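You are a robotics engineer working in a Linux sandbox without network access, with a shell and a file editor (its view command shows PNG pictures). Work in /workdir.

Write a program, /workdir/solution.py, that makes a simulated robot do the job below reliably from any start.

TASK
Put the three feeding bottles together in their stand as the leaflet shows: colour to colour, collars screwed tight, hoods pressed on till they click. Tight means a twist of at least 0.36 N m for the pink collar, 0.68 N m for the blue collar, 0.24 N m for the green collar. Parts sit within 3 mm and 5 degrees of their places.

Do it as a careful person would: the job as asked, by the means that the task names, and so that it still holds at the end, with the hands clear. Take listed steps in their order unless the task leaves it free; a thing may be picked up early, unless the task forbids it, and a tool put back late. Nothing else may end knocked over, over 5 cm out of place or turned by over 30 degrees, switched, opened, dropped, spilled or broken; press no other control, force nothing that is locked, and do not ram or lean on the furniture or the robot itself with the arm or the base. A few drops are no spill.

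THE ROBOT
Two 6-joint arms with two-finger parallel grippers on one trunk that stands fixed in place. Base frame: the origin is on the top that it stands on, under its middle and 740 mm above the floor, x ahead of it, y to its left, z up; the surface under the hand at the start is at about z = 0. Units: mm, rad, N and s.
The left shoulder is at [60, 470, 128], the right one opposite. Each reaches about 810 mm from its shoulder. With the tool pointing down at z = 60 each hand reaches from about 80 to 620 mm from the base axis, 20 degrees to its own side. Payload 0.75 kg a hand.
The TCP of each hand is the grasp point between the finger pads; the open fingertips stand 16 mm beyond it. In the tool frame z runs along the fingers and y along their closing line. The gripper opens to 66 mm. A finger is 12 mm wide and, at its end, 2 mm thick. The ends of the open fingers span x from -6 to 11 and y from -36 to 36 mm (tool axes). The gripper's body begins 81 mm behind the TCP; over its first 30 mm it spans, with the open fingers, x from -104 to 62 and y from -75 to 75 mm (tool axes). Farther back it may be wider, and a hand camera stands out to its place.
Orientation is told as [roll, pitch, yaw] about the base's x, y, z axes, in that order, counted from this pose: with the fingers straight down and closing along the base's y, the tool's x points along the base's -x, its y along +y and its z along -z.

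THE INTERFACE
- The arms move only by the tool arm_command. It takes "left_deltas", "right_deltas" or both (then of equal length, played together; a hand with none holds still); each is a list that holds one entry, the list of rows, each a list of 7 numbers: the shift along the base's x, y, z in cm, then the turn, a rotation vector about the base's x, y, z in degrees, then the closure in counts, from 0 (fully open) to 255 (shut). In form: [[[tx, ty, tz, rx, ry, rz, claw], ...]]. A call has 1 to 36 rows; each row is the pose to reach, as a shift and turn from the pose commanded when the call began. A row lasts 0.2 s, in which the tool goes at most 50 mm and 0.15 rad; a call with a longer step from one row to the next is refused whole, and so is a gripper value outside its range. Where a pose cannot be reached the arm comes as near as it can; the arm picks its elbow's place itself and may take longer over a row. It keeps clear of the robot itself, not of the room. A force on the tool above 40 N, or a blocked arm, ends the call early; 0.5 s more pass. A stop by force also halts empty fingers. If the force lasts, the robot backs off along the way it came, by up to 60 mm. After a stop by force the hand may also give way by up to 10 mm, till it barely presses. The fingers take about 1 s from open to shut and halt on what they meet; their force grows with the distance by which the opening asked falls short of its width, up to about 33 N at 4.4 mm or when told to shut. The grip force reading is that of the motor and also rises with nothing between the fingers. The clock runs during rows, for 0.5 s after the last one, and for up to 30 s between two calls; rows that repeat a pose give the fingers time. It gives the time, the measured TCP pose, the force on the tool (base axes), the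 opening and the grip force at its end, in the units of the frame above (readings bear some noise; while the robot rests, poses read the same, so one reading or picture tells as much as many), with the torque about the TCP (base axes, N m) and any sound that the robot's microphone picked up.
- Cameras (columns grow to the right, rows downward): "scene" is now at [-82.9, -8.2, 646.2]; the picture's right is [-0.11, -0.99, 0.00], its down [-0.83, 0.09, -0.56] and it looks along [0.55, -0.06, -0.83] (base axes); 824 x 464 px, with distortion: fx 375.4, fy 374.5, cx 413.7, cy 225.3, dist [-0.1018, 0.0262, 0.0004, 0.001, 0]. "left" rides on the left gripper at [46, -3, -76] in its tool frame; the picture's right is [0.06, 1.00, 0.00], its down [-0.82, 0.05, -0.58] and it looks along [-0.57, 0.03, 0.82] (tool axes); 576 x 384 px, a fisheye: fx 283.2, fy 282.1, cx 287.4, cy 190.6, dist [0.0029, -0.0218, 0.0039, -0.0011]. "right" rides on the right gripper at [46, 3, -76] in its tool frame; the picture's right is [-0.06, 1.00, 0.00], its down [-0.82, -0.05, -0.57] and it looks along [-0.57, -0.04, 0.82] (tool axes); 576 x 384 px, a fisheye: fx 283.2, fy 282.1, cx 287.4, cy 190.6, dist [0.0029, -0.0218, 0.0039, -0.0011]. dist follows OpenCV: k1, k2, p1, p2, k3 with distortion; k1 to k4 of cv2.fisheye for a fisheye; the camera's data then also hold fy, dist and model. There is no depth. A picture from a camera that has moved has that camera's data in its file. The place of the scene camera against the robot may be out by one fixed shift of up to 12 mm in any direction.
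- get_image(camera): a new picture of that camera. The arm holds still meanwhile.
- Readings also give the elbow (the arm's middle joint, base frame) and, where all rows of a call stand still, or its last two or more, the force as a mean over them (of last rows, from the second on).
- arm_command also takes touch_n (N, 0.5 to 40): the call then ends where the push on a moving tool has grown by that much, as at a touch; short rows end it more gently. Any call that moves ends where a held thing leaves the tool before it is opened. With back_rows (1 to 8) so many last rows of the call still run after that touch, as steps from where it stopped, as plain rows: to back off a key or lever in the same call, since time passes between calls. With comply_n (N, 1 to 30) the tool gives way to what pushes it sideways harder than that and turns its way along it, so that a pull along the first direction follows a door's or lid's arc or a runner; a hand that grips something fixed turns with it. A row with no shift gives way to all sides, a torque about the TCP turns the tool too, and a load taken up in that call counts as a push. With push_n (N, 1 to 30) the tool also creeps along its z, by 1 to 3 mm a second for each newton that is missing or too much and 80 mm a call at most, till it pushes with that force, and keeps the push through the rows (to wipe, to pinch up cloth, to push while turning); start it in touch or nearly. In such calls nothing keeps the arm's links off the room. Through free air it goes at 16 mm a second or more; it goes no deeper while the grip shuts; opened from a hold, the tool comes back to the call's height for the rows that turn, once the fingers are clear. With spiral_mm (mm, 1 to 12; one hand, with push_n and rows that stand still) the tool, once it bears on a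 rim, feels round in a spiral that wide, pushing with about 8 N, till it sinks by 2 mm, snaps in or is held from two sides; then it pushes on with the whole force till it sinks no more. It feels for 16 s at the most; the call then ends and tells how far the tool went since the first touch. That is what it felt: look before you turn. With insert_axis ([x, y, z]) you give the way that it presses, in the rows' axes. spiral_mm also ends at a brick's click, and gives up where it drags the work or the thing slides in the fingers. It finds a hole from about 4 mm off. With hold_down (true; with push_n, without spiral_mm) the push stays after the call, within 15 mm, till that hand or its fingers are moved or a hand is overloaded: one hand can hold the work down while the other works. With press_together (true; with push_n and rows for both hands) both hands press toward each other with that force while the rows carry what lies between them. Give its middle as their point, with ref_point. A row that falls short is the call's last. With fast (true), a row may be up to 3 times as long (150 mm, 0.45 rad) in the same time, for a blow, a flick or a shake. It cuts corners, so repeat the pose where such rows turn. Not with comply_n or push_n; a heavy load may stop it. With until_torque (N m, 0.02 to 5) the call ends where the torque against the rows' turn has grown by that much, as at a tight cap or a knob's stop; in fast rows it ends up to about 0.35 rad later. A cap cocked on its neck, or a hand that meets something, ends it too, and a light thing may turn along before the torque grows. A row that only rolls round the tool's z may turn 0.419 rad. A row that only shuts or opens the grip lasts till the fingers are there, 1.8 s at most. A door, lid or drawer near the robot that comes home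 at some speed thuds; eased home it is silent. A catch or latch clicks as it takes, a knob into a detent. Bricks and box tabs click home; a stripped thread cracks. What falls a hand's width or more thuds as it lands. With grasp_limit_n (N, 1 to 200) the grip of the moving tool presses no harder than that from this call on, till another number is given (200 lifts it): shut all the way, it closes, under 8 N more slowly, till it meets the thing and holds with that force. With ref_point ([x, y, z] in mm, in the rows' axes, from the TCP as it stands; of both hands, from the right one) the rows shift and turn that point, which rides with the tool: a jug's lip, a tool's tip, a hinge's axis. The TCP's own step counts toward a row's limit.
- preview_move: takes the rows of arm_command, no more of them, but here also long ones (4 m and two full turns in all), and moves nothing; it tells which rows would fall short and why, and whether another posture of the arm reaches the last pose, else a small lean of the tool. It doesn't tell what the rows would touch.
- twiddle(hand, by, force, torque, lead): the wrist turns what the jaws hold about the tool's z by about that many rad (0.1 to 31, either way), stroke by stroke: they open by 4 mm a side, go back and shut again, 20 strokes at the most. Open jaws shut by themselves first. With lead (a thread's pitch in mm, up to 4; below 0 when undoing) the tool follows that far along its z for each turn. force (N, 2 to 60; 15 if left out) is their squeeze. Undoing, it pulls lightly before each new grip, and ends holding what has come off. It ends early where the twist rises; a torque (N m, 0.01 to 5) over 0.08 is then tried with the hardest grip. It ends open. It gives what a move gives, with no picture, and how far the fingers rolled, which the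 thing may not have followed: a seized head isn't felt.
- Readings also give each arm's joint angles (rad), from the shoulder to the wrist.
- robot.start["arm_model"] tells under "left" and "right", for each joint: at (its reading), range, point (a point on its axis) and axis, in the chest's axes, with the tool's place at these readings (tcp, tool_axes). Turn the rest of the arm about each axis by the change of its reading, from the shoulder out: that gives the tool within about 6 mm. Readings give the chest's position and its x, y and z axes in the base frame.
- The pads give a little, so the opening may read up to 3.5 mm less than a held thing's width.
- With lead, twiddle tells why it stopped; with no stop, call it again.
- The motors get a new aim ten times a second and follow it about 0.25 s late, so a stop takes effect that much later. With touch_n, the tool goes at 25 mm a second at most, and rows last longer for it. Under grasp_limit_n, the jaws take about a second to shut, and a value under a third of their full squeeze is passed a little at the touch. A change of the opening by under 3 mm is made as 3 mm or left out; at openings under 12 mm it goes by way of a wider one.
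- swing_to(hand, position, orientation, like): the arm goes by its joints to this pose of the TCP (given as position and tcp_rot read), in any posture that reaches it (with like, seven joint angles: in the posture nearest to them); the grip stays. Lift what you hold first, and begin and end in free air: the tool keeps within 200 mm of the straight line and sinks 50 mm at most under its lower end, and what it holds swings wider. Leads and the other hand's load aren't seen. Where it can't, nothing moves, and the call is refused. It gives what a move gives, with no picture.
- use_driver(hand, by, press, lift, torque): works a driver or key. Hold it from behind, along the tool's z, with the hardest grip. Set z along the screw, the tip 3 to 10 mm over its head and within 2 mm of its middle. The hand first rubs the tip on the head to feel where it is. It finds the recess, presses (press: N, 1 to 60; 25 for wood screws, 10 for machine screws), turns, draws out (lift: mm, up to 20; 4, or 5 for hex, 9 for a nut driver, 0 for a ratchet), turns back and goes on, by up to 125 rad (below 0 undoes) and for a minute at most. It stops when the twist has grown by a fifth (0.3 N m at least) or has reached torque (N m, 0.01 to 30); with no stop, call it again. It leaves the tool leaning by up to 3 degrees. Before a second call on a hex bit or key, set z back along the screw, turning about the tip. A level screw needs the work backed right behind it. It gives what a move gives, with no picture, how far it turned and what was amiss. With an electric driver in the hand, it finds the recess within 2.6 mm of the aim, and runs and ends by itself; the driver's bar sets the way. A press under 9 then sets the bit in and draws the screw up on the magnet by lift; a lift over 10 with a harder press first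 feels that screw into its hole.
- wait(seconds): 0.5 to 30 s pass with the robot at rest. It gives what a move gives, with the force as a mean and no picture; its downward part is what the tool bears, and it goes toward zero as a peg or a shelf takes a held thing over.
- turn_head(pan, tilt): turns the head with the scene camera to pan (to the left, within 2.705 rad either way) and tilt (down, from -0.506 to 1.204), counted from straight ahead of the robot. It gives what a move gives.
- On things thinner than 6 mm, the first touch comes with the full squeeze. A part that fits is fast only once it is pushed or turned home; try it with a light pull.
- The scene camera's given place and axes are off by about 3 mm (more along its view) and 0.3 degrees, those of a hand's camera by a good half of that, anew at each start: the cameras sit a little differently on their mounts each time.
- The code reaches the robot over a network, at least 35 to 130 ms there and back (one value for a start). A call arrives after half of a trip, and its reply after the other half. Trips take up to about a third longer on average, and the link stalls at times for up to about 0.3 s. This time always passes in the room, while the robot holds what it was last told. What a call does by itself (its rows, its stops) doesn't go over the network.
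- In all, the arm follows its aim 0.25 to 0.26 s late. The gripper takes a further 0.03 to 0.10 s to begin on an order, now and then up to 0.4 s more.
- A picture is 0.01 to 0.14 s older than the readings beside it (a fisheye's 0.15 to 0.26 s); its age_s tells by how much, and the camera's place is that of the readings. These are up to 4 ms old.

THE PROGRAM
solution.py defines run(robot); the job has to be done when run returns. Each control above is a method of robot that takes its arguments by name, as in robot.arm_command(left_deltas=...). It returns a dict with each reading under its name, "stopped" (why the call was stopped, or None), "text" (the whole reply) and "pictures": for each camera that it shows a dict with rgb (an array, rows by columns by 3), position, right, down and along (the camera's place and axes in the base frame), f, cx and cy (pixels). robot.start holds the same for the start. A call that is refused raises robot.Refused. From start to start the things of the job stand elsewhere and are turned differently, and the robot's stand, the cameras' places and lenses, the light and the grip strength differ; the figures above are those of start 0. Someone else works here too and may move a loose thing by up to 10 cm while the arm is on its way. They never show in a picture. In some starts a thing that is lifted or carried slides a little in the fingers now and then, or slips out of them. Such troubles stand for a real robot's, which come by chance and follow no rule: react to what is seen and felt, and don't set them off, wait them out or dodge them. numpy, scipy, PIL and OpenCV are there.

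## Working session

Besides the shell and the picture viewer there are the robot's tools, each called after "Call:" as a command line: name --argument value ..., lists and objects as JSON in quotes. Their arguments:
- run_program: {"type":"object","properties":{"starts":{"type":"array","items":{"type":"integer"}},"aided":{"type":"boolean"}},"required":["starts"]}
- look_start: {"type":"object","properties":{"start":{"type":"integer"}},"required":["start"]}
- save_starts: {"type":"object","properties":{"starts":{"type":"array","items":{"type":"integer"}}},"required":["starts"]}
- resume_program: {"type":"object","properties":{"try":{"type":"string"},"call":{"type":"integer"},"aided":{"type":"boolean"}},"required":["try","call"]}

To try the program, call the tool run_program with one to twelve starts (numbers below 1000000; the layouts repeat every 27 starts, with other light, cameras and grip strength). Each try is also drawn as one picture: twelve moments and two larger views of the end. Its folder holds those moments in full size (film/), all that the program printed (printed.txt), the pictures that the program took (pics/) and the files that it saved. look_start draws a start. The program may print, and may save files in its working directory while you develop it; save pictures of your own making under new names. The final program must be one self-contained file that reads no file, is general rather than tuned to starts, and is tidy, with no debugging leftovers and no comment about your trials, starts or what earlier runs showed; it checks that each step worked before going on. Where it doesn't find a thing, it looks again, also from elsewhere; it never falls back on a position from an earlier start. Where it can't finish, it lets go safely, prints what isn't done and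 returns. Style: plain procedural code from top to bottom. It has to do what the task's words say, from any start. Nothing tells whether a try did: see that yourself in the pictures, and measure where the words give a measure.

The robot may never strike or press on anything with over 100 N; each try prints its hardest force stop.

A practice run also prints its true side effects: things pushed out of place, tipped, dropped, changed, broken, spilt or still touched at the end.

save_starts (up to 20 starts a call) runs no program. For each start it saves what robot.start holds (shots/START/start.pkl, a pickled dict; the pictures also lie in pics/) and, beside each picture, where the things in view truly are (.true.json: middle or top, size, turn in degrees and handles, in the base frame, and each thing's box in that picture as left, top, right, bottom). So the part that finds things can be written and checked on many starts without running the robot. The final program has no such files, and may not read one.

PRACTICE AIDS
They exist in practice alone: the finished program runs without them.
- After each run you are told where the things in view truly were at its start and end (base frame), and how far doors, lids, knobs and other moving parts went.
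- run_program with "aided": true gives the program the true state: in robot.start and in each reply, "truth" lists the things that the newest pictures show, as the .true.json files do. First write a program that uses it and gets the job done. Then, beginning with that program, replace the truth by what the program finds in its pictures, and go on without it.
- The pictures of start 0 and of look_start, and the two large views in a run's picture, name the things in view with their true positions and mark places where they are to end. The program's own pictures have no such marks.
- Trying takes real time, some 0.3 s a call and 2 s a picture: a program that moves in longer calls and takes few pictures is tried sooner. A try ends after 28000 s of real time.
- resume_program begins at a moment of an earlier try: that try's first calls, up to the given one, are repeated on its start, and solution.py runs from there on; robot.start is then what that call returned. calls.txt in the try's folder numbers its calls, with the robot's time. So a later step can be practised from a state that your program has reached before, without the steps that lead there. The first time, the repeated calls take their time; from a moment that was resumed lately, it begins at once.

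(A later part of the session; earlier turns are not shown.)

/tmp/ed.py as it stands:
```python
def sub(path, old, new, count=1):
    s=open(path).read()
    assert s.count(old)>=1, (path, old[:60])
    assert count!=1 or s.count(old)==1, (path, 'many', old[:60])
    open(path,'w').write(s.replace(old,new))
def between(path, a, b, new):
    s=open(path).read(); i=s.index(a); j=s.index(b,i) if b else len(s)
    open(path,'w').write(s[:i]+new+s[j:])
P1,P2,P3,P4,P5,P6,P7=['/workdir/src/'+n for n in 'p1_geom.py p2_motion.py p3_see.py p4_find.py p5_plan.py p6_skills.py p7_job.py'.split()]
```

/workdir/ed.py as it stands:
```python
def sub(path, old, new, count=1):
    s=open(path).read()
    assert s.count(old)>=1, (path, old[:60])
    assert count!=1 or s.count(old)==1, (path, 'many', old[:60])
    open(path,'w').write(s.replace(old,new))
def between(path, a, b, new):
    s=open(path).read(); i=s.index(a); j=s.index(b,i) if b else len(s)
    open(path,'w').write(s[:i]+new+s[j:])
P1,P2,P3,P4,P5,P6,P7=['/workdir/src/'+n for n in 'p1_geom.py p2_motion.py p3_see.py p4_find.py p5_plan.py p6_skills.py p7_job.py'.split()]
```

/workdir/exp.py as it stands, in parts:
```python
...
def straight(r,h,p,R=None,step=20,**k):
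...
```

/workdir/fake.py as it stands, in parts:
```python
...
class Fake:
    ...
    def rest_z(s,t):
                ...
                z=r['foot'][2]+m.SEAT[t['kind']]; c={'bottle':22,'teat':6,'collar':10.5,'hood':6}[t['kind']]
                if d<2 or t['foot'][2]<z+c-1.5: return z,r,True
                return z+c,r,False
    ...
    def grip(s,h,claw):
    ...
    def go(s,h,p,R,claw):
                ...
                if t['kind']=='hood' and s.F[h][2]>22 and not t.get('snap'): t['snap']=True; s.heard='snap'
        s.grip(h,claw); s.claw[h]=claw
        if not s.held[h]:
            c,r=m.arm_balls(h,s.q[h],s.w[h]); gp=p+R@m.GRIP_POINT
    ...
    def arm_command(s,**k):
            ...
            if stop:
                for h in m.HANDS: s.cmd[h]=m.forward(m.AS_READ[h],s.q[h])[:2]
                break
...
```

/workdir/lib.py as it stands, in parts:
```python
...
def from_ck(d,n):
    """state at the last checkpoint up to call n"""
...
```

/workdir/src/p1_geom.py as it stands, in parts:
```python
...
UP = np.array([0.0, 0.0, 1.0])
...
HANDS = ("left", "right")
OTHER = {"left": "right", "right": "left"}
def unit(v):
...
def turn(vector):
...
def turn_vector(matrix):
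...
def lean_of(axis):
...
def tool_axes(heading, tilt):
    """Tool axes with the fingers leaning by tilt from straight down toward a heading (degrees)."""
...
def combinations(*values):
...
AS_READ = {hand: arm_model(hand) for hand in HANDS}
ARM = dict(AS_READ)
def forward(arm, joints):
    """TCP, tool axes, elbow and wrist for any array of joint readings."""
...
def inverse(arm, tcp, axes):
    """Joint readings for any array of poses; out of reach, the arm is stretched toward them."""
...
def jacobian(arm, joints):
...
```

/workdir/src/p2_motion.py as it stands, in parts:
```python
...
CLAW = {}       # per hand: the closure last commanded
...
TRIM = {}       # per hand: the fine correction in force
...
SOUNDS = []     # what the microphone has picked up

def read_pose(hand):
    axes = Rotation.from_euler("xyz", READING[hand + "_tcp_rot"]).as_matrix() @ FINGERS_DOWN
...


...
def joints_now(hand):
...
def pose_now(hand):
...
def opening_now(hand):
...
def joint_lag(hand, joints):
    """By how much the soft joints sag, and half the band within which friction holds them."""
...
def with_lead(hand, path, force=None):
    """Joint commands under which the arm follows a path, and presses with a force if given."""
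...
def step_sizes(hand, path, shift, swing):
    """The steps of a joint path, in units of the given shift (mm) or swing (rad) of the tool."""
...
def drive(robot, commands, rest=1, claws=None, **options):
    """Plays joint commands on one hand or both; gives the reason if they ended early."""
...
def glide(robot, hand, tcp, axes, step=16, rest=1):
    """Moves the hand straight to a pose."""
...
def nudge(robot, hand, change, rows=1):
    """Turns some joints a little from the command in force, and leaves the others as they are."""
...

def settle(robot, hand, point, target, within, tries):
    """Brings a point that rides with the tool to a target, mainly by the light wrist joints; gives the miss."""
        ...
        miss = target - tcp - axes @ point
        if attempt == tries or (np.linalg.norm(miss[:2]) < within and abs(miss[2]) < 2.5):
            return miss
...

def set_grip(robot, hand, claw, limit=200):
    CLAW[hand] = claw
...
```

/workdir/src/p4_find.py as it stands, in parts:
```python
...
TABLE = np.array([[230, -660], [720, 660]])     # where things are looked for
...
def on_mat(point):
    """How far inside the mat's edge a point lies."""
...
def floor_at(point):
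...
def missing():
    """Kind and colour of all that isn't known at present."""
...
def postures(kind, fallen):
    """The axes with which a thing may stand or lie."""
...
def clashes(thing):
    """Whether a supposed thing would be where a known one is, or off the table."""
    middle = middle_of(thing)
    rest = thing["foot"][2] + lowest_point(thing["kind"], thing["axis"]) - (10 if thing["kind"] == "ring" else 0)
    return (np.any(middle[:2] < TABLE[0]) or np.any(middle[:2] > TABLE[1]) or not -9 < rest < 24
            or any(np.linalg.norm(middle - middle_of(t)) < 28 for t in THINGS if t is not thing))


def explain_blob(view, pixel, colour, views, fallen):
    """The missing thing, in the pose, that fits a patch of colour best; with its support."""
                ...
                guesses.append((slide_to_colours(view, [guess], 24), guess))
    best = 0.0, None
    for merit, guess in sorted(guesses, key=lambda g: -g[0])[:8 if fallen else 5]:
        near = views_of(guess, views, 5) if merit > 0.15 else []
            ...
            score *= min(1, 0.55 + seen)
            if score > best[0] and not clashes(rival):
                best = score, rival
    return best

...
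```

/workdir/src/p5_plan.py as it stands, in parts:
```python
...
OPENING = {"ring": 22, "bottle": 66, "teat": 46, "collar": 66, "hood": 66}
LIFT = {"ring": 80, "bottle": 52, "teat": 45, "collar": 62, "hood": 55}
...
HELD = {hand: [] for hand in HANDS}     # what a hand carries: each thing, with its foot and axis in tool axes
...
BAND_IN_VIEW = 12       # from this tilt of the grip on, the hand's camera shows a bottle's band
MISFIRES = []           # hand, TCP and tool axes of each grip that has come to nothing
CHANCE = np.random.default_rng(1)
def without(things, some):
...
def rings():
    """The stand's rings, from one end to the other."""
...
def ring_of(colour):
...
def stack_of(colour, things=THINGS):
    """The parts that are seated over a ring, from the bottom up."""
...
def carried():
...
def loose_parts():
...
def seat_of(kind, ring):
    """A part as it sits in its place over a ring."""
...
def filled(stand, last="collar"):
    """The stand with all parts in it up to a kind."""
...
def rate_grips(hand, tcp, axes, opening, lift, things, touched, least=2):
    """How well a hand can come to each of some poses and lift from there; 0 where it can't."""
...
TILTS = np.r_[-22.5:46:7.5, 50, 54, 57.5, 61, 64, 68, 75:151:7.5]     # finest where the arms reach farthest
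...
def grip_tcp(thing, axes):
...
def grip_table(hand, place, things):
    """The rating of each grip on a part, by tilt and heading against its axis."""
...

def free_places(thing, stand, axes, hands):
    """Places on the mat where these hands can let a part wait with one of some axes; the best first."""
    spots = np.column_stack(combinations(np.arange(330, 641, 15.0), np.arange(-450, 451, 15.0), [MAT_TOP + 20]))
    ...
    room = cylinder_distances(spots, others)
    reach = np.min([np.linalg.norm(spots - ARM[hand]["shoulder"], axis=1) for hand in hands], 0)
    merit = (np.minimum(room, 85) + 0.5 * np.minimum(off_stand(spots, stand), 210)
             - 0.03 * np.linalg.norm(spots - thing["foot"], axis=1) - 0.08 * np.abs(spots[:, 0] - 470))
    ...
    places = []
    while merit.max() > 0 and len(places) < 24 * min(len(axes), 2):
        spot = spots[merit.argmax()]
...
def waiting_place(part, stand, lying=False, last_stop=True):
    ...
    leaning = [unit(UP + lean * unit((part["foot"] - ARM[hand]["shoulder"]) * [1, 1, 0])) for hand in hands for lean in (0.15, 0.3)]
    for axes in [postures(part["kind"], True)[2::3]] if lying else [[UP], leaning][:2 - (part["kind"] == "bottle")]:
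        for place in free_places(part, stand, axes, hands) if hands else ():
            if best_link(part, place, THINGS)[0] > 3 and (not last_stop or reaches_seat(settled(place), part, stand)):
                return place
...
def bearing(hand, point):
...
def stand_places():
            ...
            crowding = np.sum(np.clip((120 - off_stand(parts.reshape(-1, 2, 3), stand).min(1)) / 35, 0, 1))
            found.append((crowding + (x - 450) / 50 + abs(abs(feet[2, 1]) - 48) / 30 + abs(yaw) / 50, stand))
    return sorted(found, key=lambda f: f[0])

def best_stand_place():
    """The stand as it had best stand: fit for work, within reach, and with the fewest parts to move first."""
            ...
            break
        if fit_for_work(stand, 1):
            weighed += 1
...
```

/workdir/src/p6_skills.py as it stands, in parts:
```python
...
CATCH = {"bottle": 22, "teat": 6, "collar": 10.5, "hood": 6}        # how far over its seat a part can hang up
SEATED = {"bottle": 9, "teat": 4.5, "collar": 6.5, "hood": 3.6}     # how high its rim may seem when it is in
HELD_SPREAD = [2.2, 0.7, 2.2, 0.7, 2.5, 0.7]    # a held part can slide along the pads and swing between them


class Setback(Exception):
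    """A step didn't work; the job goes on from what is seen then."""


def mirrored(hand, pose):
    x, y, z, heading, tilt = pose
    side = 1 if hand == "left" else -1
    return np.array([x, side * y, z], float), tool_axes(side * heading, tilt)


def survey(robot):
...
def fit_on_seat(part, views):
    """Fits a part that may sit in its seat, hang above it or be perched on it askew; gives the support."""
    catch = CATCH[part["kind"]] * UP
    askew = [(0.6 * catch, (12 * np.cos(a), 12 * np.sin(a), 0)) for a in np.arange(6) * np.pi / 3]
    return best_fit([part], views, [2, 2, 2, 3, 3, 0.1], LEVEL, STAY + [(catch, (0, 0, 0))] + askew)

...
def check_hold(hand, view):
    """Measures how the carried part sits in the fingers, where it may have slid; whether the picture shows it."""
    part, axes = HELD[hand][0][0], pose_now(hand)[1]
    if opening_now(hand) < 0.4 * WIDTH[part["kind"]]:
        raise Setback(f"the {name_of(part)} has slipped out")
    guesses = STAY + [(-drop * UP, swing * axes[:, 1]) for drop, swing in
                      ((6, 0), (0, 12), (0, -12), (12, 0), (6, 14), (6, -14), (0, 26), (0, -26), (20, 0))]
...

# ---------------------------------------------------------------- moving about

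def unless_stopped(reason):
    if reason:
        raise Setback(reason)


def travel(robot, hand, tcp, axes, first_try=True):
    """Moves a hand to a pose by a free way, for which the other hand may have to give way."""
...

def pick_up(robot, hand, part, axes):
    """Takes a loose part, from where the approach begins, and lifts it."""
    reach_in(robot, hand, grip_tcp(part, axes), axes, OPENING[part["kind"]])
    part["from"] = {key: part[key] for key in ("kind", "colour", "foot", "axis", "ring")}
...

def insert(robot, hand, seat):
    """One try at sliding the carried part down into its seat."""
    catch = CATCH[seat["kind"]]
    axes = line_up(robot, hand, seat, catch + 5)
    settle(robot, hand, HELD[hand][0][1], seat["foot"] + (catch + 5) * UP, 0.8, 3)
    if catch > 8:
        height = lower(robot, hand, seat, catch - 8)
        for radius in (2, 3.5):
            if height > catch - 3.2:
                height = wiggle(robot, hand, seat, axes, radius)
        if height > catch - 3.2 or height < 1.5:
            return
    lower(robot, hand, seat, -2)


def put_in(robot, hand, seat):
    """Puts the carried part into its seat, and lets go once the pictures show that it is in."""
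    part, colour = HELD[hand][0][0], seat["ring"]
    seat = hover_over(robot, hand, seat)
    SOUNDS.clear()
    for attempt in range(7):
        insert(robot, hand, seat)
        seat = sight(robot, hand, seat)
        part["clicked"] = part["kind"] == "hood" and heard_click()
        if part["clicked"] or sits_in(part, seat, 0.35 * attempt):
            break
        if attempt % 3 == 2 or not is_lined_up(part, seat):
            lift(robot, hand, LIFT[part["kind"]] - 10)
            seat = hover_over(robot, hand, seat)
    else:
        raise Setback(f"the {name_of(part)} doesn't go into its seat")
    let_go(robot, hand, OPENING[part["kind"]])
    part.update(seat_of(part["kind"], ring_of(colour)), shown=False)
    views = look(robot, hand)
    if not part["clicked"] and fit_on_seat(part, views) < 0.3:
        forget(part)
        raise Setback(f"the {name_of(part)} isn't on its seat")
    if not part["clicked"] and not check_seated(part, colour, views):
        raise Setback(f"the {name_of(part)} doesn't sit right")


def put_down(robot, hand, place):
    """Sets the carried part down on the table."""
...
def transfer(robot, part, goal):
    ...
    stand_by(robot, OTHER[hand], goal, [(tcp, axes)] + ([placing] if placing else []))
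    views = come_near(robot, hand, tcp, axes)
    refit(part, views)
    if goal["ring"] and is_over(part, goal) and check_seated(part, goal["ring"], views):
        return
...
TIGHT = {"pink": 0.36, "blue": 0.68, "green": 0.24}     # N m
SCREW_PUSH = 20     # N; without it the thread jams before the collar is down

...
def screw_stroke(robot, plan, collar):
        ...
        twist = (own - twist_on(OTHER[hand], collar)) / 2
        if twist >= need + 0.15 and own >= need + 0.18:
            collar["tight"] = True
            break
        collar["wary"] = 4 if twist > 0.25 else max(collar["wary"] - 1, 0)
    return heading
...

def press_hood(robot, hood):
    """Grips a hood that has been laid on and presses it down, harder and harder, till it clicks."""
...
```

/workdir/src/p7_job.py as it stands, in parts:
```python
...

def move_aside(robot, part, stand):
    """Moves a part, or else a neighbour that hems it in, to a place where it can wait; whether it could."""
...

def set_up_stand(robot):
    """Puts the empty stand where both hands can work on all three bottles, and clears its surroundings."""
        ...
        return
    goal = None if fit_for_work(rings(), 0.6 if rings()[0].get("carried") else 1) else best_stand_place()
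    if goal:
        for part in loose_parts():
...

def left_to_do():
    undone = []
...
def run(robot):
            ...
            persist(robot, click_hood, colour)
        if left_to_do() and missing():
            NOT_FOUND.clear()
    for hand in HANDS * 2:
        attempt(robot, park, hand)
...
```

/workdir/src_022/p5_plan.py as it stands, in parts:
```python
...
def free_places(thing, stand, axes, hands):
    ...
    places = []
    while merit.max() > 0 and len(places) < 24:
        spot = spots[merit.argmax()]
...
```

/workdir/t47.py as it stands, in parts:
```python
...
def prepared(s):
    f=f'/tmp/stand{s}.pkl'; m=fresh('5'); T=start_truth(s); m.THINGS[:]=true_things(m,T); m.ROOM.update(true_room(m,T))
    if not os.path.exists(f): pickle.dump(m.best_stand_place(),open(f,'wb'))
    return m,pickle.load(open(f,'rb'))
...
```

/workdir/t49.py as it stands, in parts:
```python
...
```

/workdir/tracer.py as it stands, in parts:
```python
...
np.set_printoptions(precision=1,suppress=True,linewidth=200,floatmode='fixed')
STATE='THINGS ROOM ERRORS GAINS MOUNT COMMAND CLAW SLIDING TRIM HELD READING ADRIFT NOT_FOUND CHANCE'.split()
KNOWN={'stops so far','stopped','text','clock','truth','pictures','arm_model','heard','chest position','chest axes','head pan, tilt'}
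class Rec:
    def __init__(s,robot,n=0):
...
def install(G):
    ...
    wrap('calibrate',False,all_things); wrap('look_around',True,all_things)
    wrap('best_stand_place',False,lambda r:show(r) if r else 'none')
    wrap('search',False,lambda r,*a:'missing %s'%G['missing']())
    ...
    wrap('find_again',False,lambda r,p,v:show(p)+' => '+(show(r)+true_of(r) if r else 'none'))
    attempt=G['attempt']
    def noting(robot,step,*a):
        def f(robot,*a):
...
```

```bash
cd /workdir && python3 - <<'E'
from ed import *
sub(P5,'''def free_places(thing, stand, axes, hands):
    """Places on the mat where these hands can let a part wait with one of some axes; the best first."""''','''def free_places(thing, stand, axes, hands, for_both=False):
    """Places on the mat where these hands, or both, can let a part wait with one of some axes; the best first."""''')
sub(P5,'''    reach = np.min([np.linalg.norm(spots - ARM[hand]["shoulder"], axis=1) for hand in hands], 0)
''','''    reaches = [np.linalg.norm(spots - ARM[hand]["shoulder"], axis=1) for hand in (HANDS if for_both else hands)]
    reach = np.max(reaches, 0) if for_both else np.min(reaches, 0)
''')
sub(P5,'''    for axes in [postures(part["kind"], True)[2::3]] if lying else [[UP], leaning][:2 - (part["kind"] == "bottle")]:
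        for place in free_places(part, stand, axes, hands) if hands else ():
''','''    stances = [postures(part["kind"], True)[2::3]] if lying else [[UP]] + [leaning] * (part["kind"] != "bottle")
    for axes, for_both in product(stances, (False, True)) if hands else ():
        for place in free_places(part, stand, axes, hands, for_both)[:16 * len(axes)]:
''')
sub(P5,'len(places) < 24 * min(len(axes), 2):','len(places) < 32:')
sub(P5,'[:16 * len(axes)]:',':')
sub(P5,'len(places) < 32:','len(places) < 24:')
between(P7,'def move_aside','def set_up_stand','''def grips_on(part, things):
    return sum(np.count_nonzero(grip_table(hand, part, things)) for hand in HANDS)


def move_aside(robot, part, stand):
    """Moves a part, or else a neighbour that hems it in, to a place where it can wait; whether it could."""
    part["far"] = not grips_on(dict(part, far=False), without(THINGS, loose_parts()))
    nearest = sorted(without(loose_parts(), [part]), key=lambda t: np.linalg.norm(middle_of(t) - middle_of(part)))[:3]
    hemming = [(t,) for t in nearest if grips_on(part, without(THINGS, [t])) > 1.5 * grips_on(part, THINGS)]
    nearer = [(part, False, False)] * (not part.get("moves"))
    for thing, *manner in [(part,)] + hemming + nearer + [(part, True)] + [(t,) for t in nearest[:2]]:
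        place = waiting_place(thing, stand, *manner) if thing.get("moves", 0) < 3 else None
        if place:
            thing["moves"] = thing.get("moves", 0) + 1
            transfer(robot, thing, place)
            return True
    return False


''')
E
python3 t49.py | cut -c1-330
```

```text
ck 0051
move pink collar {'kind': 'collar', 'colour': 'pink', 'foot': array([418.6, 225.9,  12. ]), 'axis': array([ 0.1, -0.1,  1. ]), 'ring': None}
True 6.960470914840698
move pink collar {'kind': 'collar', 'colour': 'pink', 'foot': array([405. , 243.5,  35.5]), 'axis': array([0., 1., 0.]), 'ring': None}
True 9.276950597763062
ok
```

```bash
cd /workdir && cat > t50.py <<'E'
from lib import *
m=from_ck('runs/022_start52',60); t=[t for t in m.THINGS if m.name_of(t)=='pink collar'][0]; st=m.rings(); t.update(foot=np.array([418.,226,8]),axis=m.UP)
for u in m.loose_parts(): print(m.name_of(u),m.middle_of(u)[:2],end='; ')
for p in m.free_places(t,st,[m.UP],['left'],True):
    print(p['foot'],'%.1f'%m.best_link(t,p,m.THINGS)[0],m.reaches_seat(p,t,st),m.TILTS[m.grip_table('right',p,m.filled(st)).max(1)>0])
E
python3 t50.py | cut -c1-400
```

```text
ck 0051
pink hood [ 530.1 -388.4]; pink collar [418. 226.]; pink bottle [431.8 415.1]; blue hood [535.  267.2]; blue collar [613.1 302.5]; blue bottle [ 262.4 -349.5]; green hood [382.8 110.1]; green collar [ 667.5 -180.7]; green bottle [ 517.4 -226.1]; latex teat [ 376.3 -225.9]; latex teat [681.1 197. ]; latex teat [ 604.7 -272.1]; [495. 120.   8.] 10.2 False []
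[450. 150.   8.] 10.2 False []
[525.  75.   8.] 10.2 False []
[480.  75.   8.] 10.2 False []
[ 420. -150.    8.] 0.0 True [-22.5 -15.   -7.5   0.    7.5  15.   22.5  30.   37.5  45.   50.   54.   57.5]
[570.  60.   8.] 10.1 False []
```

```bash
cd /workdir && python3 - <<'E'
from ed import *
# ---- finding
sub(P4,'''    return (np.any(middle[:2] < TABLE[0]) or np.any(middle[:2] > TABLE[1]) or not -9 < rest < 24
''','''    on_cloth = thing["kind"] == "teat" and any(np.linalg.norm(middle[:2] - row[:2]) < row[6] + 15 for row in ROOM["cloth"])
    return (np.any(middle[:2] < TABLE[0]) or np.any(middle[:2] > TABLE[1]) or not -9 < rest < 24 or on_cloth
''')
sub(P4,'''"""Whether a supposed thing would be where a known one is, or off the table."""''','''"""Whether a supposed thing would be where a known one is, or off the table, or is just a fold of the cloth."""''')
sub(P4,'''    best = 0.0, None
    for merit, guess in sorted''','''    best, top_rank = (0.0, None), 0.0
    for merit, guess in sorted''')
sub(P4,'''            if score > best[0] and not clashes(rival):
                best = score, rival
''','''            if score * likelihood(rival) > top_rank and not clashes(rival):
                best, top_rank = (score, rival), score * likelihood(rival)
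''')
sub(P4,'''def explain_blob''','''def likelihood(thing):
    """A mild preference among rival poses: for small parts that stand, and against any that sink into the mat."""
    sunk = floor_at(middle_of(thing)) - thing["foot"][2] - lowest_point(thing["kind"], thing["axis"])
    toppled = thing["kind"] != "bottle" and lean_of(thing["axis"]) > 30
    return 0.88 ** (int(toppled) + int(sunk > 6))


def explain_blob''')
# ---- planning the stand
sub(P5,'''            found.append((crowding + (x - 450) / 50 + abs(abs(feet[2, 1]) - 48) / 30 + abs(yaw) / 50, stand))''',
'''            awkward = (x - 450) / 50 + abs(abs(feet[2, 1]) - 48) / 30 + abs(yaw) / 50
            found.append((crowding + awkward + max(27 - on_mat(feet).min(), 0) / 8, stand))''')
sub(P5,'def best_stand_place():','def best_stand_place(demand):')
sub(P5,'        if fit_for_work(stand, 1):','        if fit_for_work(stand, demand):')
sub(P7,'''    goal = None if fit_for_work(rings(), 0.6 if rings()[0].get("carried") else 1) else best_stand_place()
''','''    fit = fit_for_work(rings(), 0.6 if rings()[0].get("carried") else 1)
    goal = None if fit else best_stand_place(1) or best_stand_place(0.6)
''')
# ---- skills
sub(P6,'"teat": 4.5, "collar": 6.5','"teat": 3.2, "collar": 6.5')
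sub(P6,'''    catch = CATCH[part["kind"]] * UP
    askew = [(0.6 * catch, (12 * np.cos(a), 12 * np.sin(a), 0)) for a in np.arange(6) * np.pi / 3]
''','''    catch, leans = CATCH[part["kind"]] * UP, (12, 35, 60) if part["kind"] == "teat" else (12,)
    askew = [(0.6 * catch, (lean * np.cos(a), lean * np.sin(a), 0)) for lean in leans for a in np.arange(6) * np.pi / 3]
''')
sub(P6,'''    part, axes = HELD[hand][0][0], pose_now(hand)[1]
    if opening_now(hand) < 0.4 * WIDTH[part["kind"]]:
        raise Setback(f"the {name_of(part)} has slipped out")
''','''    (part, _, axis), axes = HELD[hand][0], pose_now(hand)[1]
    if opening_now(hand) < 0.4 * WIDTH[part["kind"]]:
        raise Setback(f"the {name_of(part)} has slipped out")
    if part["kind"] == "bottle" and np.degrees(np.arctan2(-axis[0], -axis[2])) < BAND_IN_VIEW - 8:
        return False
''')
between(P6,'def insert(','def put_down','''def insert(robot, hand, seat):
    """One try at sliding the carried part straight down into its seat."""
    catch = CATCH[seat["kind"]]
    axes = line_up(robot, hand, seat, catch + 5)
    if settle(robot, hand, HELD[hand][0][1], seat["foot"] + (catch + 5) * UP, 0.8, 3)[2] < -6:
        raise Setback(f"something lies on the {seat['kind']}'s seat")
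    if catch > 8:
        height = lower(robot, hand, seat, catch - 8)
        for radius in (2, 3.5):
            if height > catch - 3.2:
                height = wiggle(robot, hand, seat, axes, radius)
        if height > catch - 3.2 or height < 1.5:
            return
    lower(robot, hand, seat, -2)


def hooking_poses(hand, seat, way):
    """Poses that hook the rim of the carried hood, held aslant, over one side of its collar and then right it."""
    _, foot, axis = HELD[hand][0]
    axes = pose_now(hand)[1]
    axes = turn(np.cross(axes @ axis, UP)) @ axes
    ahead = unit(np.cross(axes[:, 1], UP))
    hinge = way * (ahead + UP * np.clip(axes[2, 2] / (axes[:, 2] @ ahead + 1e-9), -SPIN, SPIN))
    poses = []
    for lean, out, height in HOOKING:
        aslant = turn(np.radians(lean) * hinge) @ axes
        low_side = unit(turn(np.radians(max(lean, 1)) * hinge)[:, 2] * [1, 1, 0])
        centre = seat["foot"] + out * low_side + (height + 25 * np.sin(np.radians(lean))) * UP
        poses.append((centre - aslant @ foot, aslant))
    return [np.array(values) for values in zip(*poses)]


def hook_on(robot, hand, seat, attempt):
    """One try at putting the carried hood over its collar, which it fits too closely to go on straight."""
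    foot, things = HELD[hand][0][1], without(THINGS, carried())
    choices = [hooking_poses(hand, seat, way) for way in (1, -1)]
    merits = [rate_grips(hand, tcp[2:3], axes[2:3], 54, 0, things, stack_of(seat["ring"]), -2)[0] for tcp, axes in choices]
    if not any(merits):
        return insert(robot, hand, seat)
    tcp, axes = choices[np.argsort(merits)[0 if all(merits) and attempt % 2 else 1]]
    unless_stopped(glide(robot, hand, tcp[0], axes[0], step=12, rest=0))
    if settle(robot, hand, foot, tcp[0] + axes[0] @ foot, 1, 3)[2] < -6:
        raise Setback("something lies on the hood's seat")
    for i in range(1, len(tcp)):
        shift_to(robot, hand, tcp[i], axes[i])
        if i == 1:
            settle(robot, hand, foot, tcp[i] + axes[i] @ foot, 1.8, 2, 1.2)


def put_in(robot, hand, seat):
    """Puts the carried part into its seat, and lets go once the pictures show that it is in."""
    part, colour = HELD[hand][0][0], seat["ring"]
    seat = hover_over(robot, hand, seat)
    SOUNDS.clear()
    for attempt in range(7):
        if part["kind"] == "hood":
            hook_on(robot, hand, seat, attempt)
        else:
            insert(robot, hand, seat)
        seat = sight(robot, hand, seat)
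        part["clicked"] = part["kind"] == "hood" and heard_click()
        if part["clicked"] or sits_in(part, seat, (0.12 if part["kind"] == "teat" else 0.35) * attempt):
            break
        if attempt % 3 == 2 or not is_lined_up(part, seat):
            lift(robot, hand, LIFT[part["kind"]] - 10)
            seat = hover_over(robot, hand, seat)
    else:
        raise Setback(f"the {name_of(part)} doesn't go into its seat")
    let_go(robot, hand, OPENING[part["kind"]])
    part.update(seat_of(part["kind"], ring_of(colour)), shown=False, far=False)
    confirm_seated(part, look(robot, hand))


''')
sub(P6,'''# ---------------------------------------------------------------- moving about
''','''def confirm_seated(part, views):
    """Makes sure that a part which has been let go is still in its seat."""
    if part["clicked"]:
        return
    if fit_on_seat(part, views) < 0.3:
        forget(part)
        raise Setback(f"the {name_of(part)} isn't on its seat")
    if not check_seated(part, part["ring"], views):
        raise Setback(f"the {name_of(part)} doesn't sit right")


# ---------------------------------------------------------------- moving about
''')
sub(P6,'''HELD_SPREAD = [''','''SPIN = 1.5
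# A hood's way onto its collar: its lean (degrees), its offset toward the low side and that side's height over the seat.
HOOKING = [(15, 4.5, 11), (15, 4.5, 2.7), (15, -5, 2.7), (0, -4, 1), (0, 0, -2)]
HELD_SPREAD = [''')
sub(P2,'''def settle(robot, hand, point, target, within, tries):''','''def shift_to(robot, hand, tcp, axes):
    """Makes a short, slow move from where the hand has truly got to."""
    ends = np.array([joints_now(hand), inverse(ARM[hand], tcp, axes)])
    unless_stopped(nudge(robot, hand, ends[1] - ends[0], int(step_sizes(hand, ends, 4, 0.08)[0]) + 1))


def settle(robot, hand, point, target, within, tries, height_within=2.5):''')
sub(P2,'abs(miss[2]) < 2.5)','abs(miss[2]) < height_within)')
sub(P6,'''def unless_stopped(reason):
    if reason:
        raise Setback(reason)


''','')
sub(P6,'''class Setback(Exception):
    """A step didn't work; the job goes on from what is seen then."""


''','')
sub(P2,'''def read_pose(hand):''','''class Setback(Exception):
    """A step didn't work; the job goes on from what is seen then."""


def unless_stopped(reason):
    if reason:
        raise Setback(reason)


def read_pose(hand):''')
sub(P6,'''    pick_up(robot, hand, part, axes)
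    (put_in if goal["ring"] else put_down)(robot, hand, goal)
''','''    MISFIRES.append((hand, grip_tcp(part, axes), axes))
    pick_up(robot, hand, part, axes)
    (put_in if goal["ring"] else put_down)(robot, hand, goal)
    MISFIRES.pop()
''')
sub(P6,'''    views = come_near(robot, hand, tcp, axes)
    refit(part, views)
''','''    MISFIRES.append((hand, tcp, axes))
    views = come_near(robot, hand, tcp, axes)
    MISFIRES.pop()
    refit(part, views)
''')
between(P6,'def press_hood',None,'''def pressing_pose(top, colour):
    """Hand, TCP and tool axes for pressing on a point with shut fingers: steep, and in the arm's own plane."""
    tilts, offs = combinations(np.arange(0, 66, 5), [0, -10, 10, -20, 20])
    choices = []
    for hand in HANDS:
        axes = tool_axes(bearing(hand, top) + offs, tilts)
        tcp = top - axes @ FINGER_END
        merit = rate_grips(hand, tcp, axes, 0, 35, THINGS, stack_of(colour)) * np.exp(-(tilts + 2 * np.abs(offs)) / 80)
        merit *= 1.3 if np.linalg.norm(pose_now(hand)[0] - top) < 130 else 1
        choices.append((merit.max(), hand, tcp[merit.argmax()], axes[merit.argmax()]))
    merit, *pose = max(choices, key=lambda c: c[0])
    if not merit:
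        raise Setback(f"no room to press the {colour} hood")
    return pose


def press_hood(robot, hood):
    """Presses with shut fingers on a hood that has been laid on, harder and harder, till it clicks."""
    before = hood["foot"]
    hand, tcp, axes = pressing_pose(before + HEIGHT["hood"] * UP, hood["ring"])
    stand_by(robot, OTHER[hand], hood, [(tcp, axes)])
    travel(robot, hand, tcp + 35 * UP, axes)
    set_grip(robot, hand, 255)
    views = look(robot, hand)
    if np.linalg.norm(hood["foot"] - before) > 6:
        raise Setback("the stand has been moved")
    confirm_seated(hood, views)
    top = hood["foot"] + HEIGHT["hood"] * UP
    unless_stopped(glide(robot, hand, top + 7 * UP - axes @ FINGER_END, axes, rest=0))
    settle(robot, hand, FINGER_END, top + 7 * UP, 1.8, 2)
    hood["presses"] = hood.get("presses", 0) + 1
    SOUNDS.clear()
    aim = top
    for push in (4, 12, 18, 23, 28, 33, 36 + 6 * hood["presses"]):
        joints = inverse(ARM[hand], aim - axes @ FINGER_END, axes)[None]
        stopped = drive(robot, {hand: with_lead(hand, joints, -push * UP)})
        place, turned = pose_now(hand)
        drift = (place + turned @ FINGER_END - top) * [1, 1, 0]
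        if stopped or heard_click() or np.linalg.norm(drift) > 11:
            break
        aim = aim - 0.8 * drift * (np.linalg.norm(drift) > 2.5)
    if not stopped:
        drive(robot, {hand: with_lead(hand, joints.repeat(2, 0), np.outer([-push / 2, -3], UP))}, rest=0)
    glide(robot, hand, top + 35 * UP - axes @ FINGER_END, axes)
    CLAW[hand], hood["clicked"] = 0, heard_click()
    confirm_seated(hood, look(robot, hand))
    if not hood["clicked"]:
        raise Setback(f"the {name_of(hood)} hasn't clicked")
''')
sub(P6,'''SCREW_PUSH = 20 ''','''FINGER_END = np.array([6.0, 0.0, 16.0])     # in tool axes
SCREW_PUSH = 20 ''')
sub(P6,'''        if twist >= need + 0.15 and own >= need + 0.18:
            collar["tight"] = True
            break
''','''        if twist >= need + 0.15 and own >= need + 0.18:
            collar["tight"] = True
            break
''')
sub(P7,'''def left_to_do():''','''def inspect(robot):
    """Looks whether all that has been put together is still in its place."""
    for hand in HANDS:
        park(robot, hand)
    views = look(robot, "left")
    for colour in COLOURS:
        check_stack(colour, views)


def left_to_do():''')
sub(P7,'''        if left_to_do() and missing():
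            NOT_FOUND.clear()
''','''        persist(robot, inspect)
        if not left_to_do():
            break
        if missing():
            NOT_FOUND.clear()
''')
E
sed -i 's/m.best_stand_place()/m.best_stand_place(1)/' tp.py t47.py; sh build.sh; grep -n "for hand in HANDS \* 2" -B22 src/p7_job.py | head -40
```

```text
2291 solution.py
185-        undone += [f"the {kind} of the {colour} bottle isn't in place" for kind in PARTS[len(stack):]]
186-        undone += [f"the {name_of(t)} isn't {state}" for t in stack
187-                   for kind, state in (("collar", "tight"), ("hood", "clicked")) if t["kind"] == kind and not t.get(state)]
188-    return undone
189-
190-
191-def run(robot):
192-    survey(robot)
193-    persist(robot, set_up_stand)
194-    for _ in range(2):
195-        for kind, _, colour in product(PARTS[:3], range(2), COLOURS):
196-            persist(robot, seat_part, kind, colour)
197-        for colour in COLOURS:
198-            persist(robot, tighten, colour)
199-        for _, colour in product(range(2), COLOURS):
200-            persist(robot, seat_part, "hood", colour)
201-            persist(robot, click_hood, colour)
202-        persist(robot, inspect)
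203-        if not left_to_do():
204-            break
205-        if missing():
206-            NOT_FOUND.clear()
207:    for hand in HANDS * 2:
```

```bash
cd /workdir && python3 - <<'E'
from ed import *
between(P2,'def shift_to','def set_grip','''def point_now(hand, point):
    tcp, axes = pose_now(hand)
    return tcp + axes @ point


def point_slopes(hand, joints, point):
    """How a point that rides with the tool shifts, and the tool turns, with each joint."""
    j = jacobian(ARM[hand], joints)
    return np.vstack([j[:3] + np.cross(j[3:].T, forward(ARM[hand], joints)[1] @ point).T, j[3:]])


def settle(robot, hand, point, target, within, tries, height_within=2.5):
    """Brings a point that rides with the tool to a target, mainly by the light wrist joints; gives the miss."""
    for attempt in range(tries + 1):
        miss = target - point_now(hand, point)
        if attempt == tries or (np.linalg.norm(miss[:2]) < within and abs(miss[2]) < height_within):
            return miss
        freedom = np.array([0.5 if np.linalg.norm(miss[:2]) > 3 else 0, 0, 0.6, 1, 1, 0])
        j = point_slopes(hand, joints_now(hand), point)[:3] * freedom
        change = freedom * (j.T @ np.linalg.solve(j @ j.T + 400 * np.eye(3), np.clip(miss, -8, 8)))
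        TRIM[hand] = TRIM[hand] + change
        nudge(robot, hand, change)


def ease(robot, hand, point, target, axes):
    """A short, slow move of a point that rides with the tool, without the shoulder, whose friction is the worst."""
    start = joints = joints_now(hand)
    weights = np.array([1, 1, 1, 50, 50, 50])
    for _ in range(5):
        tcp, turned = forward(ARM[hand], joints)[:2]
        miss = weights * np.concatenate([target - tcp - turned @ point, turn_vector(axes @ turned.T)])
        j = weights[:, None] * point_slopes(hand, joints, point) * [1, 0, 1, 1, 1, 1]
        joints = joints + np.linalg.solve(j.T @ j + 100 * np.eye(6), j.T @ miss)
    unless_stopped(nudge(robot, hand, joints - start, int(step_sizes(hand, np.array([start, joints]), 4, 0.08)[0]) + 1))


''')
between(P6,'def hooking_poses','def put_in','''def hook_on(robot, hand, seat, attempt):
    """One try at putting the carried hood, which fits too closely to go on straight, over its collar.

    The hood's rim is lowered aslant beside the collar and drawn against it, which centres it; then it is righted.
    """
    (_, foot, axis), axes = HELD[hand][0], pose_now(hand)[1]
    straight = turn(np.cross(axes @ axis, UP)) @ axes
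    ahead = unit((seat["foot"] - ARM[hand]["shoulder"]) * [1, 1, 0])
    roll = ahead + UP * np.clip(straight[2, 2] / (straight[:, 2] @ ahead + 1e-9), -HOOK_SPIN, HOOK_SPIN)
    swings = np.array([turn(way * np.radians(HOOK_LEAN) * roll) for way in (1, -1)])
    hooked = seat["foot"] + (CATCH["hood"] - HOOK_DEPTH + 25 * np.sin(np.radians(HOOK_LEAN))) * UP
    merit = rate_grips(hand, hooked - swings @ straight @ foot, swings @ straight, WIDTH["hood"], 0,
                       without(THINGS, carried()), stack_of(seat["ring"]), -2)
    if not merit.any():
        return insert(robot, hand, seat)
    swing = swings[merit.argmin() if merit.all() and attempt % 2 else merit.argmax()]
    side, aslant = unit(swing[:, 2] * [1, 1, 0]), swing @ straight
    beside = hooked + 4.5 * side
    unless_stopped(glide(robot, hand, beside + 8 * UP - aslant @ foot, aslant, step=12, rest=0))
    if settle(robot, hand, foot, beside + 8 * UP, 1.2, 2)[2] < -6:
        raise Setback("something lies on the hood's seat")
    settle(robot, hand, foot, beside, 2, 3, 1.2)
    ease(robot, hand, foot, point_now(hand, foot) - (4.5 + HOOK_PULL) * side, pose_now(hand)[1])
    ease(robot, hand, foot, seat["foot"] - (HOOK_PULL - 1) * side + UP, straight)
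    ease(robot, hand, foot, seat["foot"] - 2 * UP, straight)


''')
between(P6,'SPIN = 1.5','HELD_SPREAD = [','''HOOK_LEAN, HOOK_DEPTH, HOOK_PULL, HOOK_SPIN = 15, 3.3, 5, 1.5
''')
sub(P6,'''    if part["clicked"]:
        return
''','''    if part.get("clicked"):
        return
''')
sub(P6,'''        place, turned = pose_now(hand)
        drift = (place + turned @ FINGER_END - top) * [1, 1, 0]
''','''        drift = (point_now(hand, FINGER_END) - top) * [1, 1, 0]
''')
# ---- tracer
s=open('tracer.py').read()
s=s.replace("wrap('best_stand_place',False,lambda r:show(r) if r else 'none')","wrap('best_stand_place',False,lambda r,d:show(r) if r else 'none')")
s=s.replace("NOT_FOUND CHANCE'","NOT_FOUND CHANCE MISFIRES'")
s=s.replace("    attempt=G['attempt']\n","""    wrap('ease',False,lambda r,rb,h,p,t,a:'miss %s turn %.1f %s'%(t-G['point_now'](h,p),np.degrees(np.linalg.norm(G['turn_vector'](a@G['pose_now'](h)[1].T))),F(h)))
    wrap('pressing_pose',False,lambda r,*a:'%s %s'%(r[0],show(r[2])) if r else '')
    drive=G['drive']
    def traced_drive(robot,commands,*a,**k):
        r=drive(robot,commands,*a,**k); f=sys._getframe(1)
        if f.f_code.co_name=='press_hood': h=f.f_locals['hand']; say('push',f.f_locals['push'],'tip',G['point_now'](h,G['FINGER_END'])-f.f_locals['top'],F(h))
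        return r
    G['drive']=traced_drive
    hook_on=G['hook_on']; STD={k:G[k] for k in G if k.startswith('HOOK_')}
    def hook_trials(robot,hand,seat,attempt):
        part=G['HELD'][hand][0][0]; variants=[{}]
        if VARIANTS and not part.get('trials'):
            part['trials']=True; k=R['v']=R.get('v',int(RD['left_position'][0]*10))+1
            variants=[VARIANTS[(k+i)%len(VARIANTS)] for i in range(3)]+[{}]
        for i,v in enumerate(variants):
            G.update(STD); G.update(v); say('hook_on',v,'attempt',attempt); R['depth']+=1
            try: hook_on(robot,hand,seat,attempt+(i%2 if v else 0))
            finally: R['depth']-=1; G.update(STD)
            G['track_held'](hand); say('hooked',v,'height %.1f'%(part['foot'][2]-seat['foot'][2]))
            if G['heard_click']() or i==len(variants)-1: return
            seat=G['sight'](robot,hand,seat)
            if not G['is_lined_up'](part,seat): return
            G['lift'](robot,hand,12)
    G['hook_on']=hook_trials
    attempt=G['attempt']
""")
s=s.replace("class Rec:","VARIANTS=[{'HOOK_SPIN':0},{'HOOK_LEAN':21},{'HOOK_PULL':2.5},{'HOOK_PULL':8}]\nclass Rec:",1)
open('tracer.py','w').write(s)
# ---- stand-in: pressing with shut fingers, aslant hoods
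s=open('fake.py').read()
s=s.replace("""        s.grip(h,claw); s.claw[h]=claw
""","""        elif s.w[h]<3:
            for t in s.T:
                tip=p+R@np.array([6.,0,16]); pen=t['foot'][2]+48.5-tip[2]
                if t['kind']=='hood' and t['ring'] and np.linalg.norm((tip-t['foot'])[:2])<13 and 0<pen<90:
                    s.q[h]=m.inverse(m.ARM[h],p+pen*m.UP,R); J=m.jacobian(m.ARM[h],s.q[h])[2]; s.F[h]=pen/np.sum(J*J/m.STIFFNESS)*m.UP
                    if s.F[h][2]>22 and not t.get('snap'): t['snap']=True; s.heard='snap'
        s.grip(h,claw); s.claw[h]=claw
""")
s=s.replace("if d<2 or t['foot'][2]<z+c-1.5: return z,r,True","if d<2 or t['foot'][2]<z+c-1.5 or (t['kind']=='hood' and d<6.5): return z,r,True")
s=s.replace("for h in m.HANDS: s.cmd[h]=m.forward(m.AS_READ[h],s.q[h])[:2]","for h in m.HANDS: s.cmd[h]=m.forward(m.AS_READ[h],s.q[h]+m.joint_lag(h,s.q[h])[0])[:2]")
open('fake.py','w').write(s)
E
export OMP_NUM_THREADS=1; (python3 fake.py 0 25 > /tmp/a.txt 2>&1 & python3 fake.py 0 8 > /tmp/b.txt 2>&1; wait); cat /tmp/a.txt /tmp/b.txt; grep -n "Setback\|BUG" /tmp/f25/out.txt /tmp/f8/out.txt | head; grep -A48 -m1 "put_in.*hood" /tmp/f25/out.txt | cut -c1-170
```

```text
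setbacks 0 bugs 0 undone 0
25 clock 790 calls 658 [(4, [np.float64(0.77)], True), (4, [np.float64(1.06)], True), (4, [np.float64(0.73)], True)] hits 0
setbacks 0 bugs 0 undone 0
8 clock 829 calls 697 [(4, [np.float64(0.69)], True), (4, [np.float64(1.04)], True), (4, [np.float64(0.78)], True)] hits 5
 449   594   put_in  right <pink hood [545.2 -45.7 145.6] 0° in pink>
 453   598    follow_stand ->  err [-1.1  2.2  0.0]  err [-1.6  2.1  0.0] 
 453   598    check_hold -> <pink hood [545.3 -45.6 199.7] 0°> err [-1.4  2.5 -0.5] true z 224 tilt 0 yaw 0 in tool [11.8  0.2 20.2] [-34.6  -0.2 -45.7] sup 1.00 w 53.0 
 453   598    seat_seen -> off [-0.5 -1.1 53.8] lean 0.2 seat-nominal [ 0.1  0.3 -0.2] sup 1.00/0.8 1.00/0.2 1.00/0.8 err [-1.5  2.4 -0.5] true z 224 tilt 0 yaw 0 
 453   598    hook_on {'HOOK_PULL': 2.5} attempt 0
 454   600     settle -> [-0.2  0.2 -0.7] F [0.0 0.0 0.0] w 53.0 
 455   601     settle -> [ 0.3  0.3 -0.3] F [0.0 0.0 0.0] w 53.0 
 456   602     ease -> miss [-0.3  0.4  1.2] turn 0.3 F [0.0 0.0 0.0] w 53.0 
 457   604     ease -> miss [-0.4 -0.6  0.9] turn 2.0 F [0.0 0.0 0.0] w 53.0 
 458   605     ease -> miss [-0.2 -0.2 -1.6] turn 2.2 F [0.0 0.0 3.3] w 53.0 
 458   605    hooked {'HOOK_PULL': 2.5} height -0.4
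 461   605    follow_stand ->  err [-1.1  2.2 -0.0]  err [-1.6  2.1 -0.1] 
 461   605    check_hold -> <pink hood [545.8 -44.4 145.6] 2°> err [-1.5  2.4 -0.5] true z 170 tilt 2 yaw 0 in tool [11.9  0.2 20.1] [-34.6  -0.3 -45.7] sup 1.00 w 53.0 
 461   605    seat_seen -> off [0.2 0.1 0.0] lean 2.4 seat-nominal [ 0.0  0.3 -0.4] sup 1.00/0.5 0.00/0.0 1.00/0.4 err [-1.5  2.4 -0.5] true z 170 tilt 2 yaw 0 
 462   607    hook_on {'HOOK_PULL': 8} attempt 0
 464   609     settle -> [ 0.4 -0.3  0.7] F [0.0 0.0 0.0] w 53.0 
 465   610     settle -> [ 0.3  0.1 -0.5] F [0.0 0.0 0.0] w 53.0 
 466   612     ease -> miss [ 0.1  0.0 -0.6] turn 0.6 F [0.0 0.0 0.0] w 53.0 
 467   614     ease -> miss [ 1.1 -0.0 -0.4] turn 3.5 F [0.0 0.0 0.0] w 53.0 
 468   615     ease -> miss [-0.3  1.4 -2.0] turn 3.3 F [0.0 0.0 1.9] w 53.0 
 468   615    hooked {'HOOK_PULL': 8} height 0.0
 471   615    follow_stand ->  err [-1.0  2.0 -0.3]  err [-1.6  2.1 -0.3] 
 471   615    check_hold -> <pink hood [546.0 -45.8 145.6] 3°> err [-1.4  2.4 -0.5] true z 170 tilt 3 yaw 0 in tool [11.9  0.2 20.1] [-34.7  -0.3 -45.6] sup 1.00 w 53.0 
 471   615    seat_seen -> off [ 0.4 -1.3 -0.1] lean 3.6 seat-nominal [ 0.0  0.3 -0.2] sup 1.00/0.5 0.00/0.0 1.00/0.4 err [-1.4  2.4 -0.5] true z 170 tilt 3 yaw 0 
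 472   617    hook_on {'HOOK_SPIN': 0} attempt 0
 474   619     settle -> [-0.5  0.7  1.8] F [0.0 0.0 0.0] w 53.0 
 475   620     settle -> [-0.1  0.0 -0.3] F [0.0 0.0 0.0] w 53.0 
 476   622     ease -> miss [ 0.2 -0.2  0.3] turn 0.2 F [0.0 0.0 0.0] w 53.0 
 477   623     ease -> miss [-0.2 -0.3 -0.6] turn 0.2 F [0.0 0.0 0.0] w 53.0 
 478   624     ease -> miss [ 0.2 -0.4 -1.9] turn 0.3 F [0.0 0.0 2.7] w 53.0 
 478   624    hooked {'HOOK_SPIN': 0} height -0.1
 481   624    follow_stand ->  err [-0.9  2.2 -0.3]  err [-1.4  2.1 -0.3] 
 481   624    check_hold -> <pink hood [545.5 -44.3 145.5] 1°> err [-1.4  2.3 -0.5] true z 170 tilt 1 yaw 0 in tool [11.9  0.1 20.2] [-34.7  -0.2 -45.6] sup 1.00 w 53.0 
 481   624    seat_seen -> off [-0.2  0.3 -0.1] lean 0.7 seat-nominal [-0.1  0.2 -0.1] sup 1.00/0.5 0.00/0.0 1.00/0.4 err [-1.4  2.3 -0.5] true z 170 tilt 1 yaw 0 
 482   626    hook_on {} attempt 0
 484   629     settle -> [-0.4  0.5  0.3] F [0.0 0.0 0.0] w 53.0 
 485   630     settle -> [0.2 0.3 1.0] F [0.0 0.0 0.0] w 53.0 
 486   631     ease -> miss [-0.7  1.0  0.0] turn 0.5 F [0.0 0.0 0.0] w 53.0 
 487   633     ease -> miss [-0.2 -0.7 -0.1] turn 1.5 F [0.0 0.0 0.0] w 53.0 
 488   634     ease -> miss [ 0.1 -1.0 -1.9] turn 1.8 F [0.0 0.0 2.6] w 53.0 
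 488   634    hooked {} height -0.1
 491   634    follow_stand ->  err [-0.9  2.3 -0.3]  err [-1.4  2.2 -0.4] 
 491   634    check_hold -> <pink hood [545.6 -43.5 145.6] 2°> err [-1.4  2.4 -0.5] true z 170 tilt 2 yaw 0 in tool [11.9  0.1 20.2] [-34.7  -0.3 -45.6] sup 1.00 w 53.0 
 491   634    seat_seen -> off [ 0.0  1.0 -0.0] lean 1.6 seat-nominal [-0.1  0.2 -0.1] sup 1.00/0.5 0.00/0.0 1.00/0.4 err [-1.4  2.4 -0.5] true z 170 tilt 2 yaw 0 
 496   638    follow_stand ->  err [-1.1  2.0 -0.3]  err [-1.6  2.0 -0.3] 
 496   638     seat_seen -> off [0.1 0.0 0.0] lean 0.1 seat-nominal [-0.1  0.2  0.0] sup 1.00/0.7 1.00/0.1 1.00/0.6 err [-1.5  2.3 -0.3] true z 170 tilt 0 yaw 0 
 496   638    check_seated -> True 
 496   638  press_hood  <pink hood [545.6 -44.9 145.8] 0° in pink>
 496   638   pressing_pose -> right axes(tilt 40 head 41) 
```

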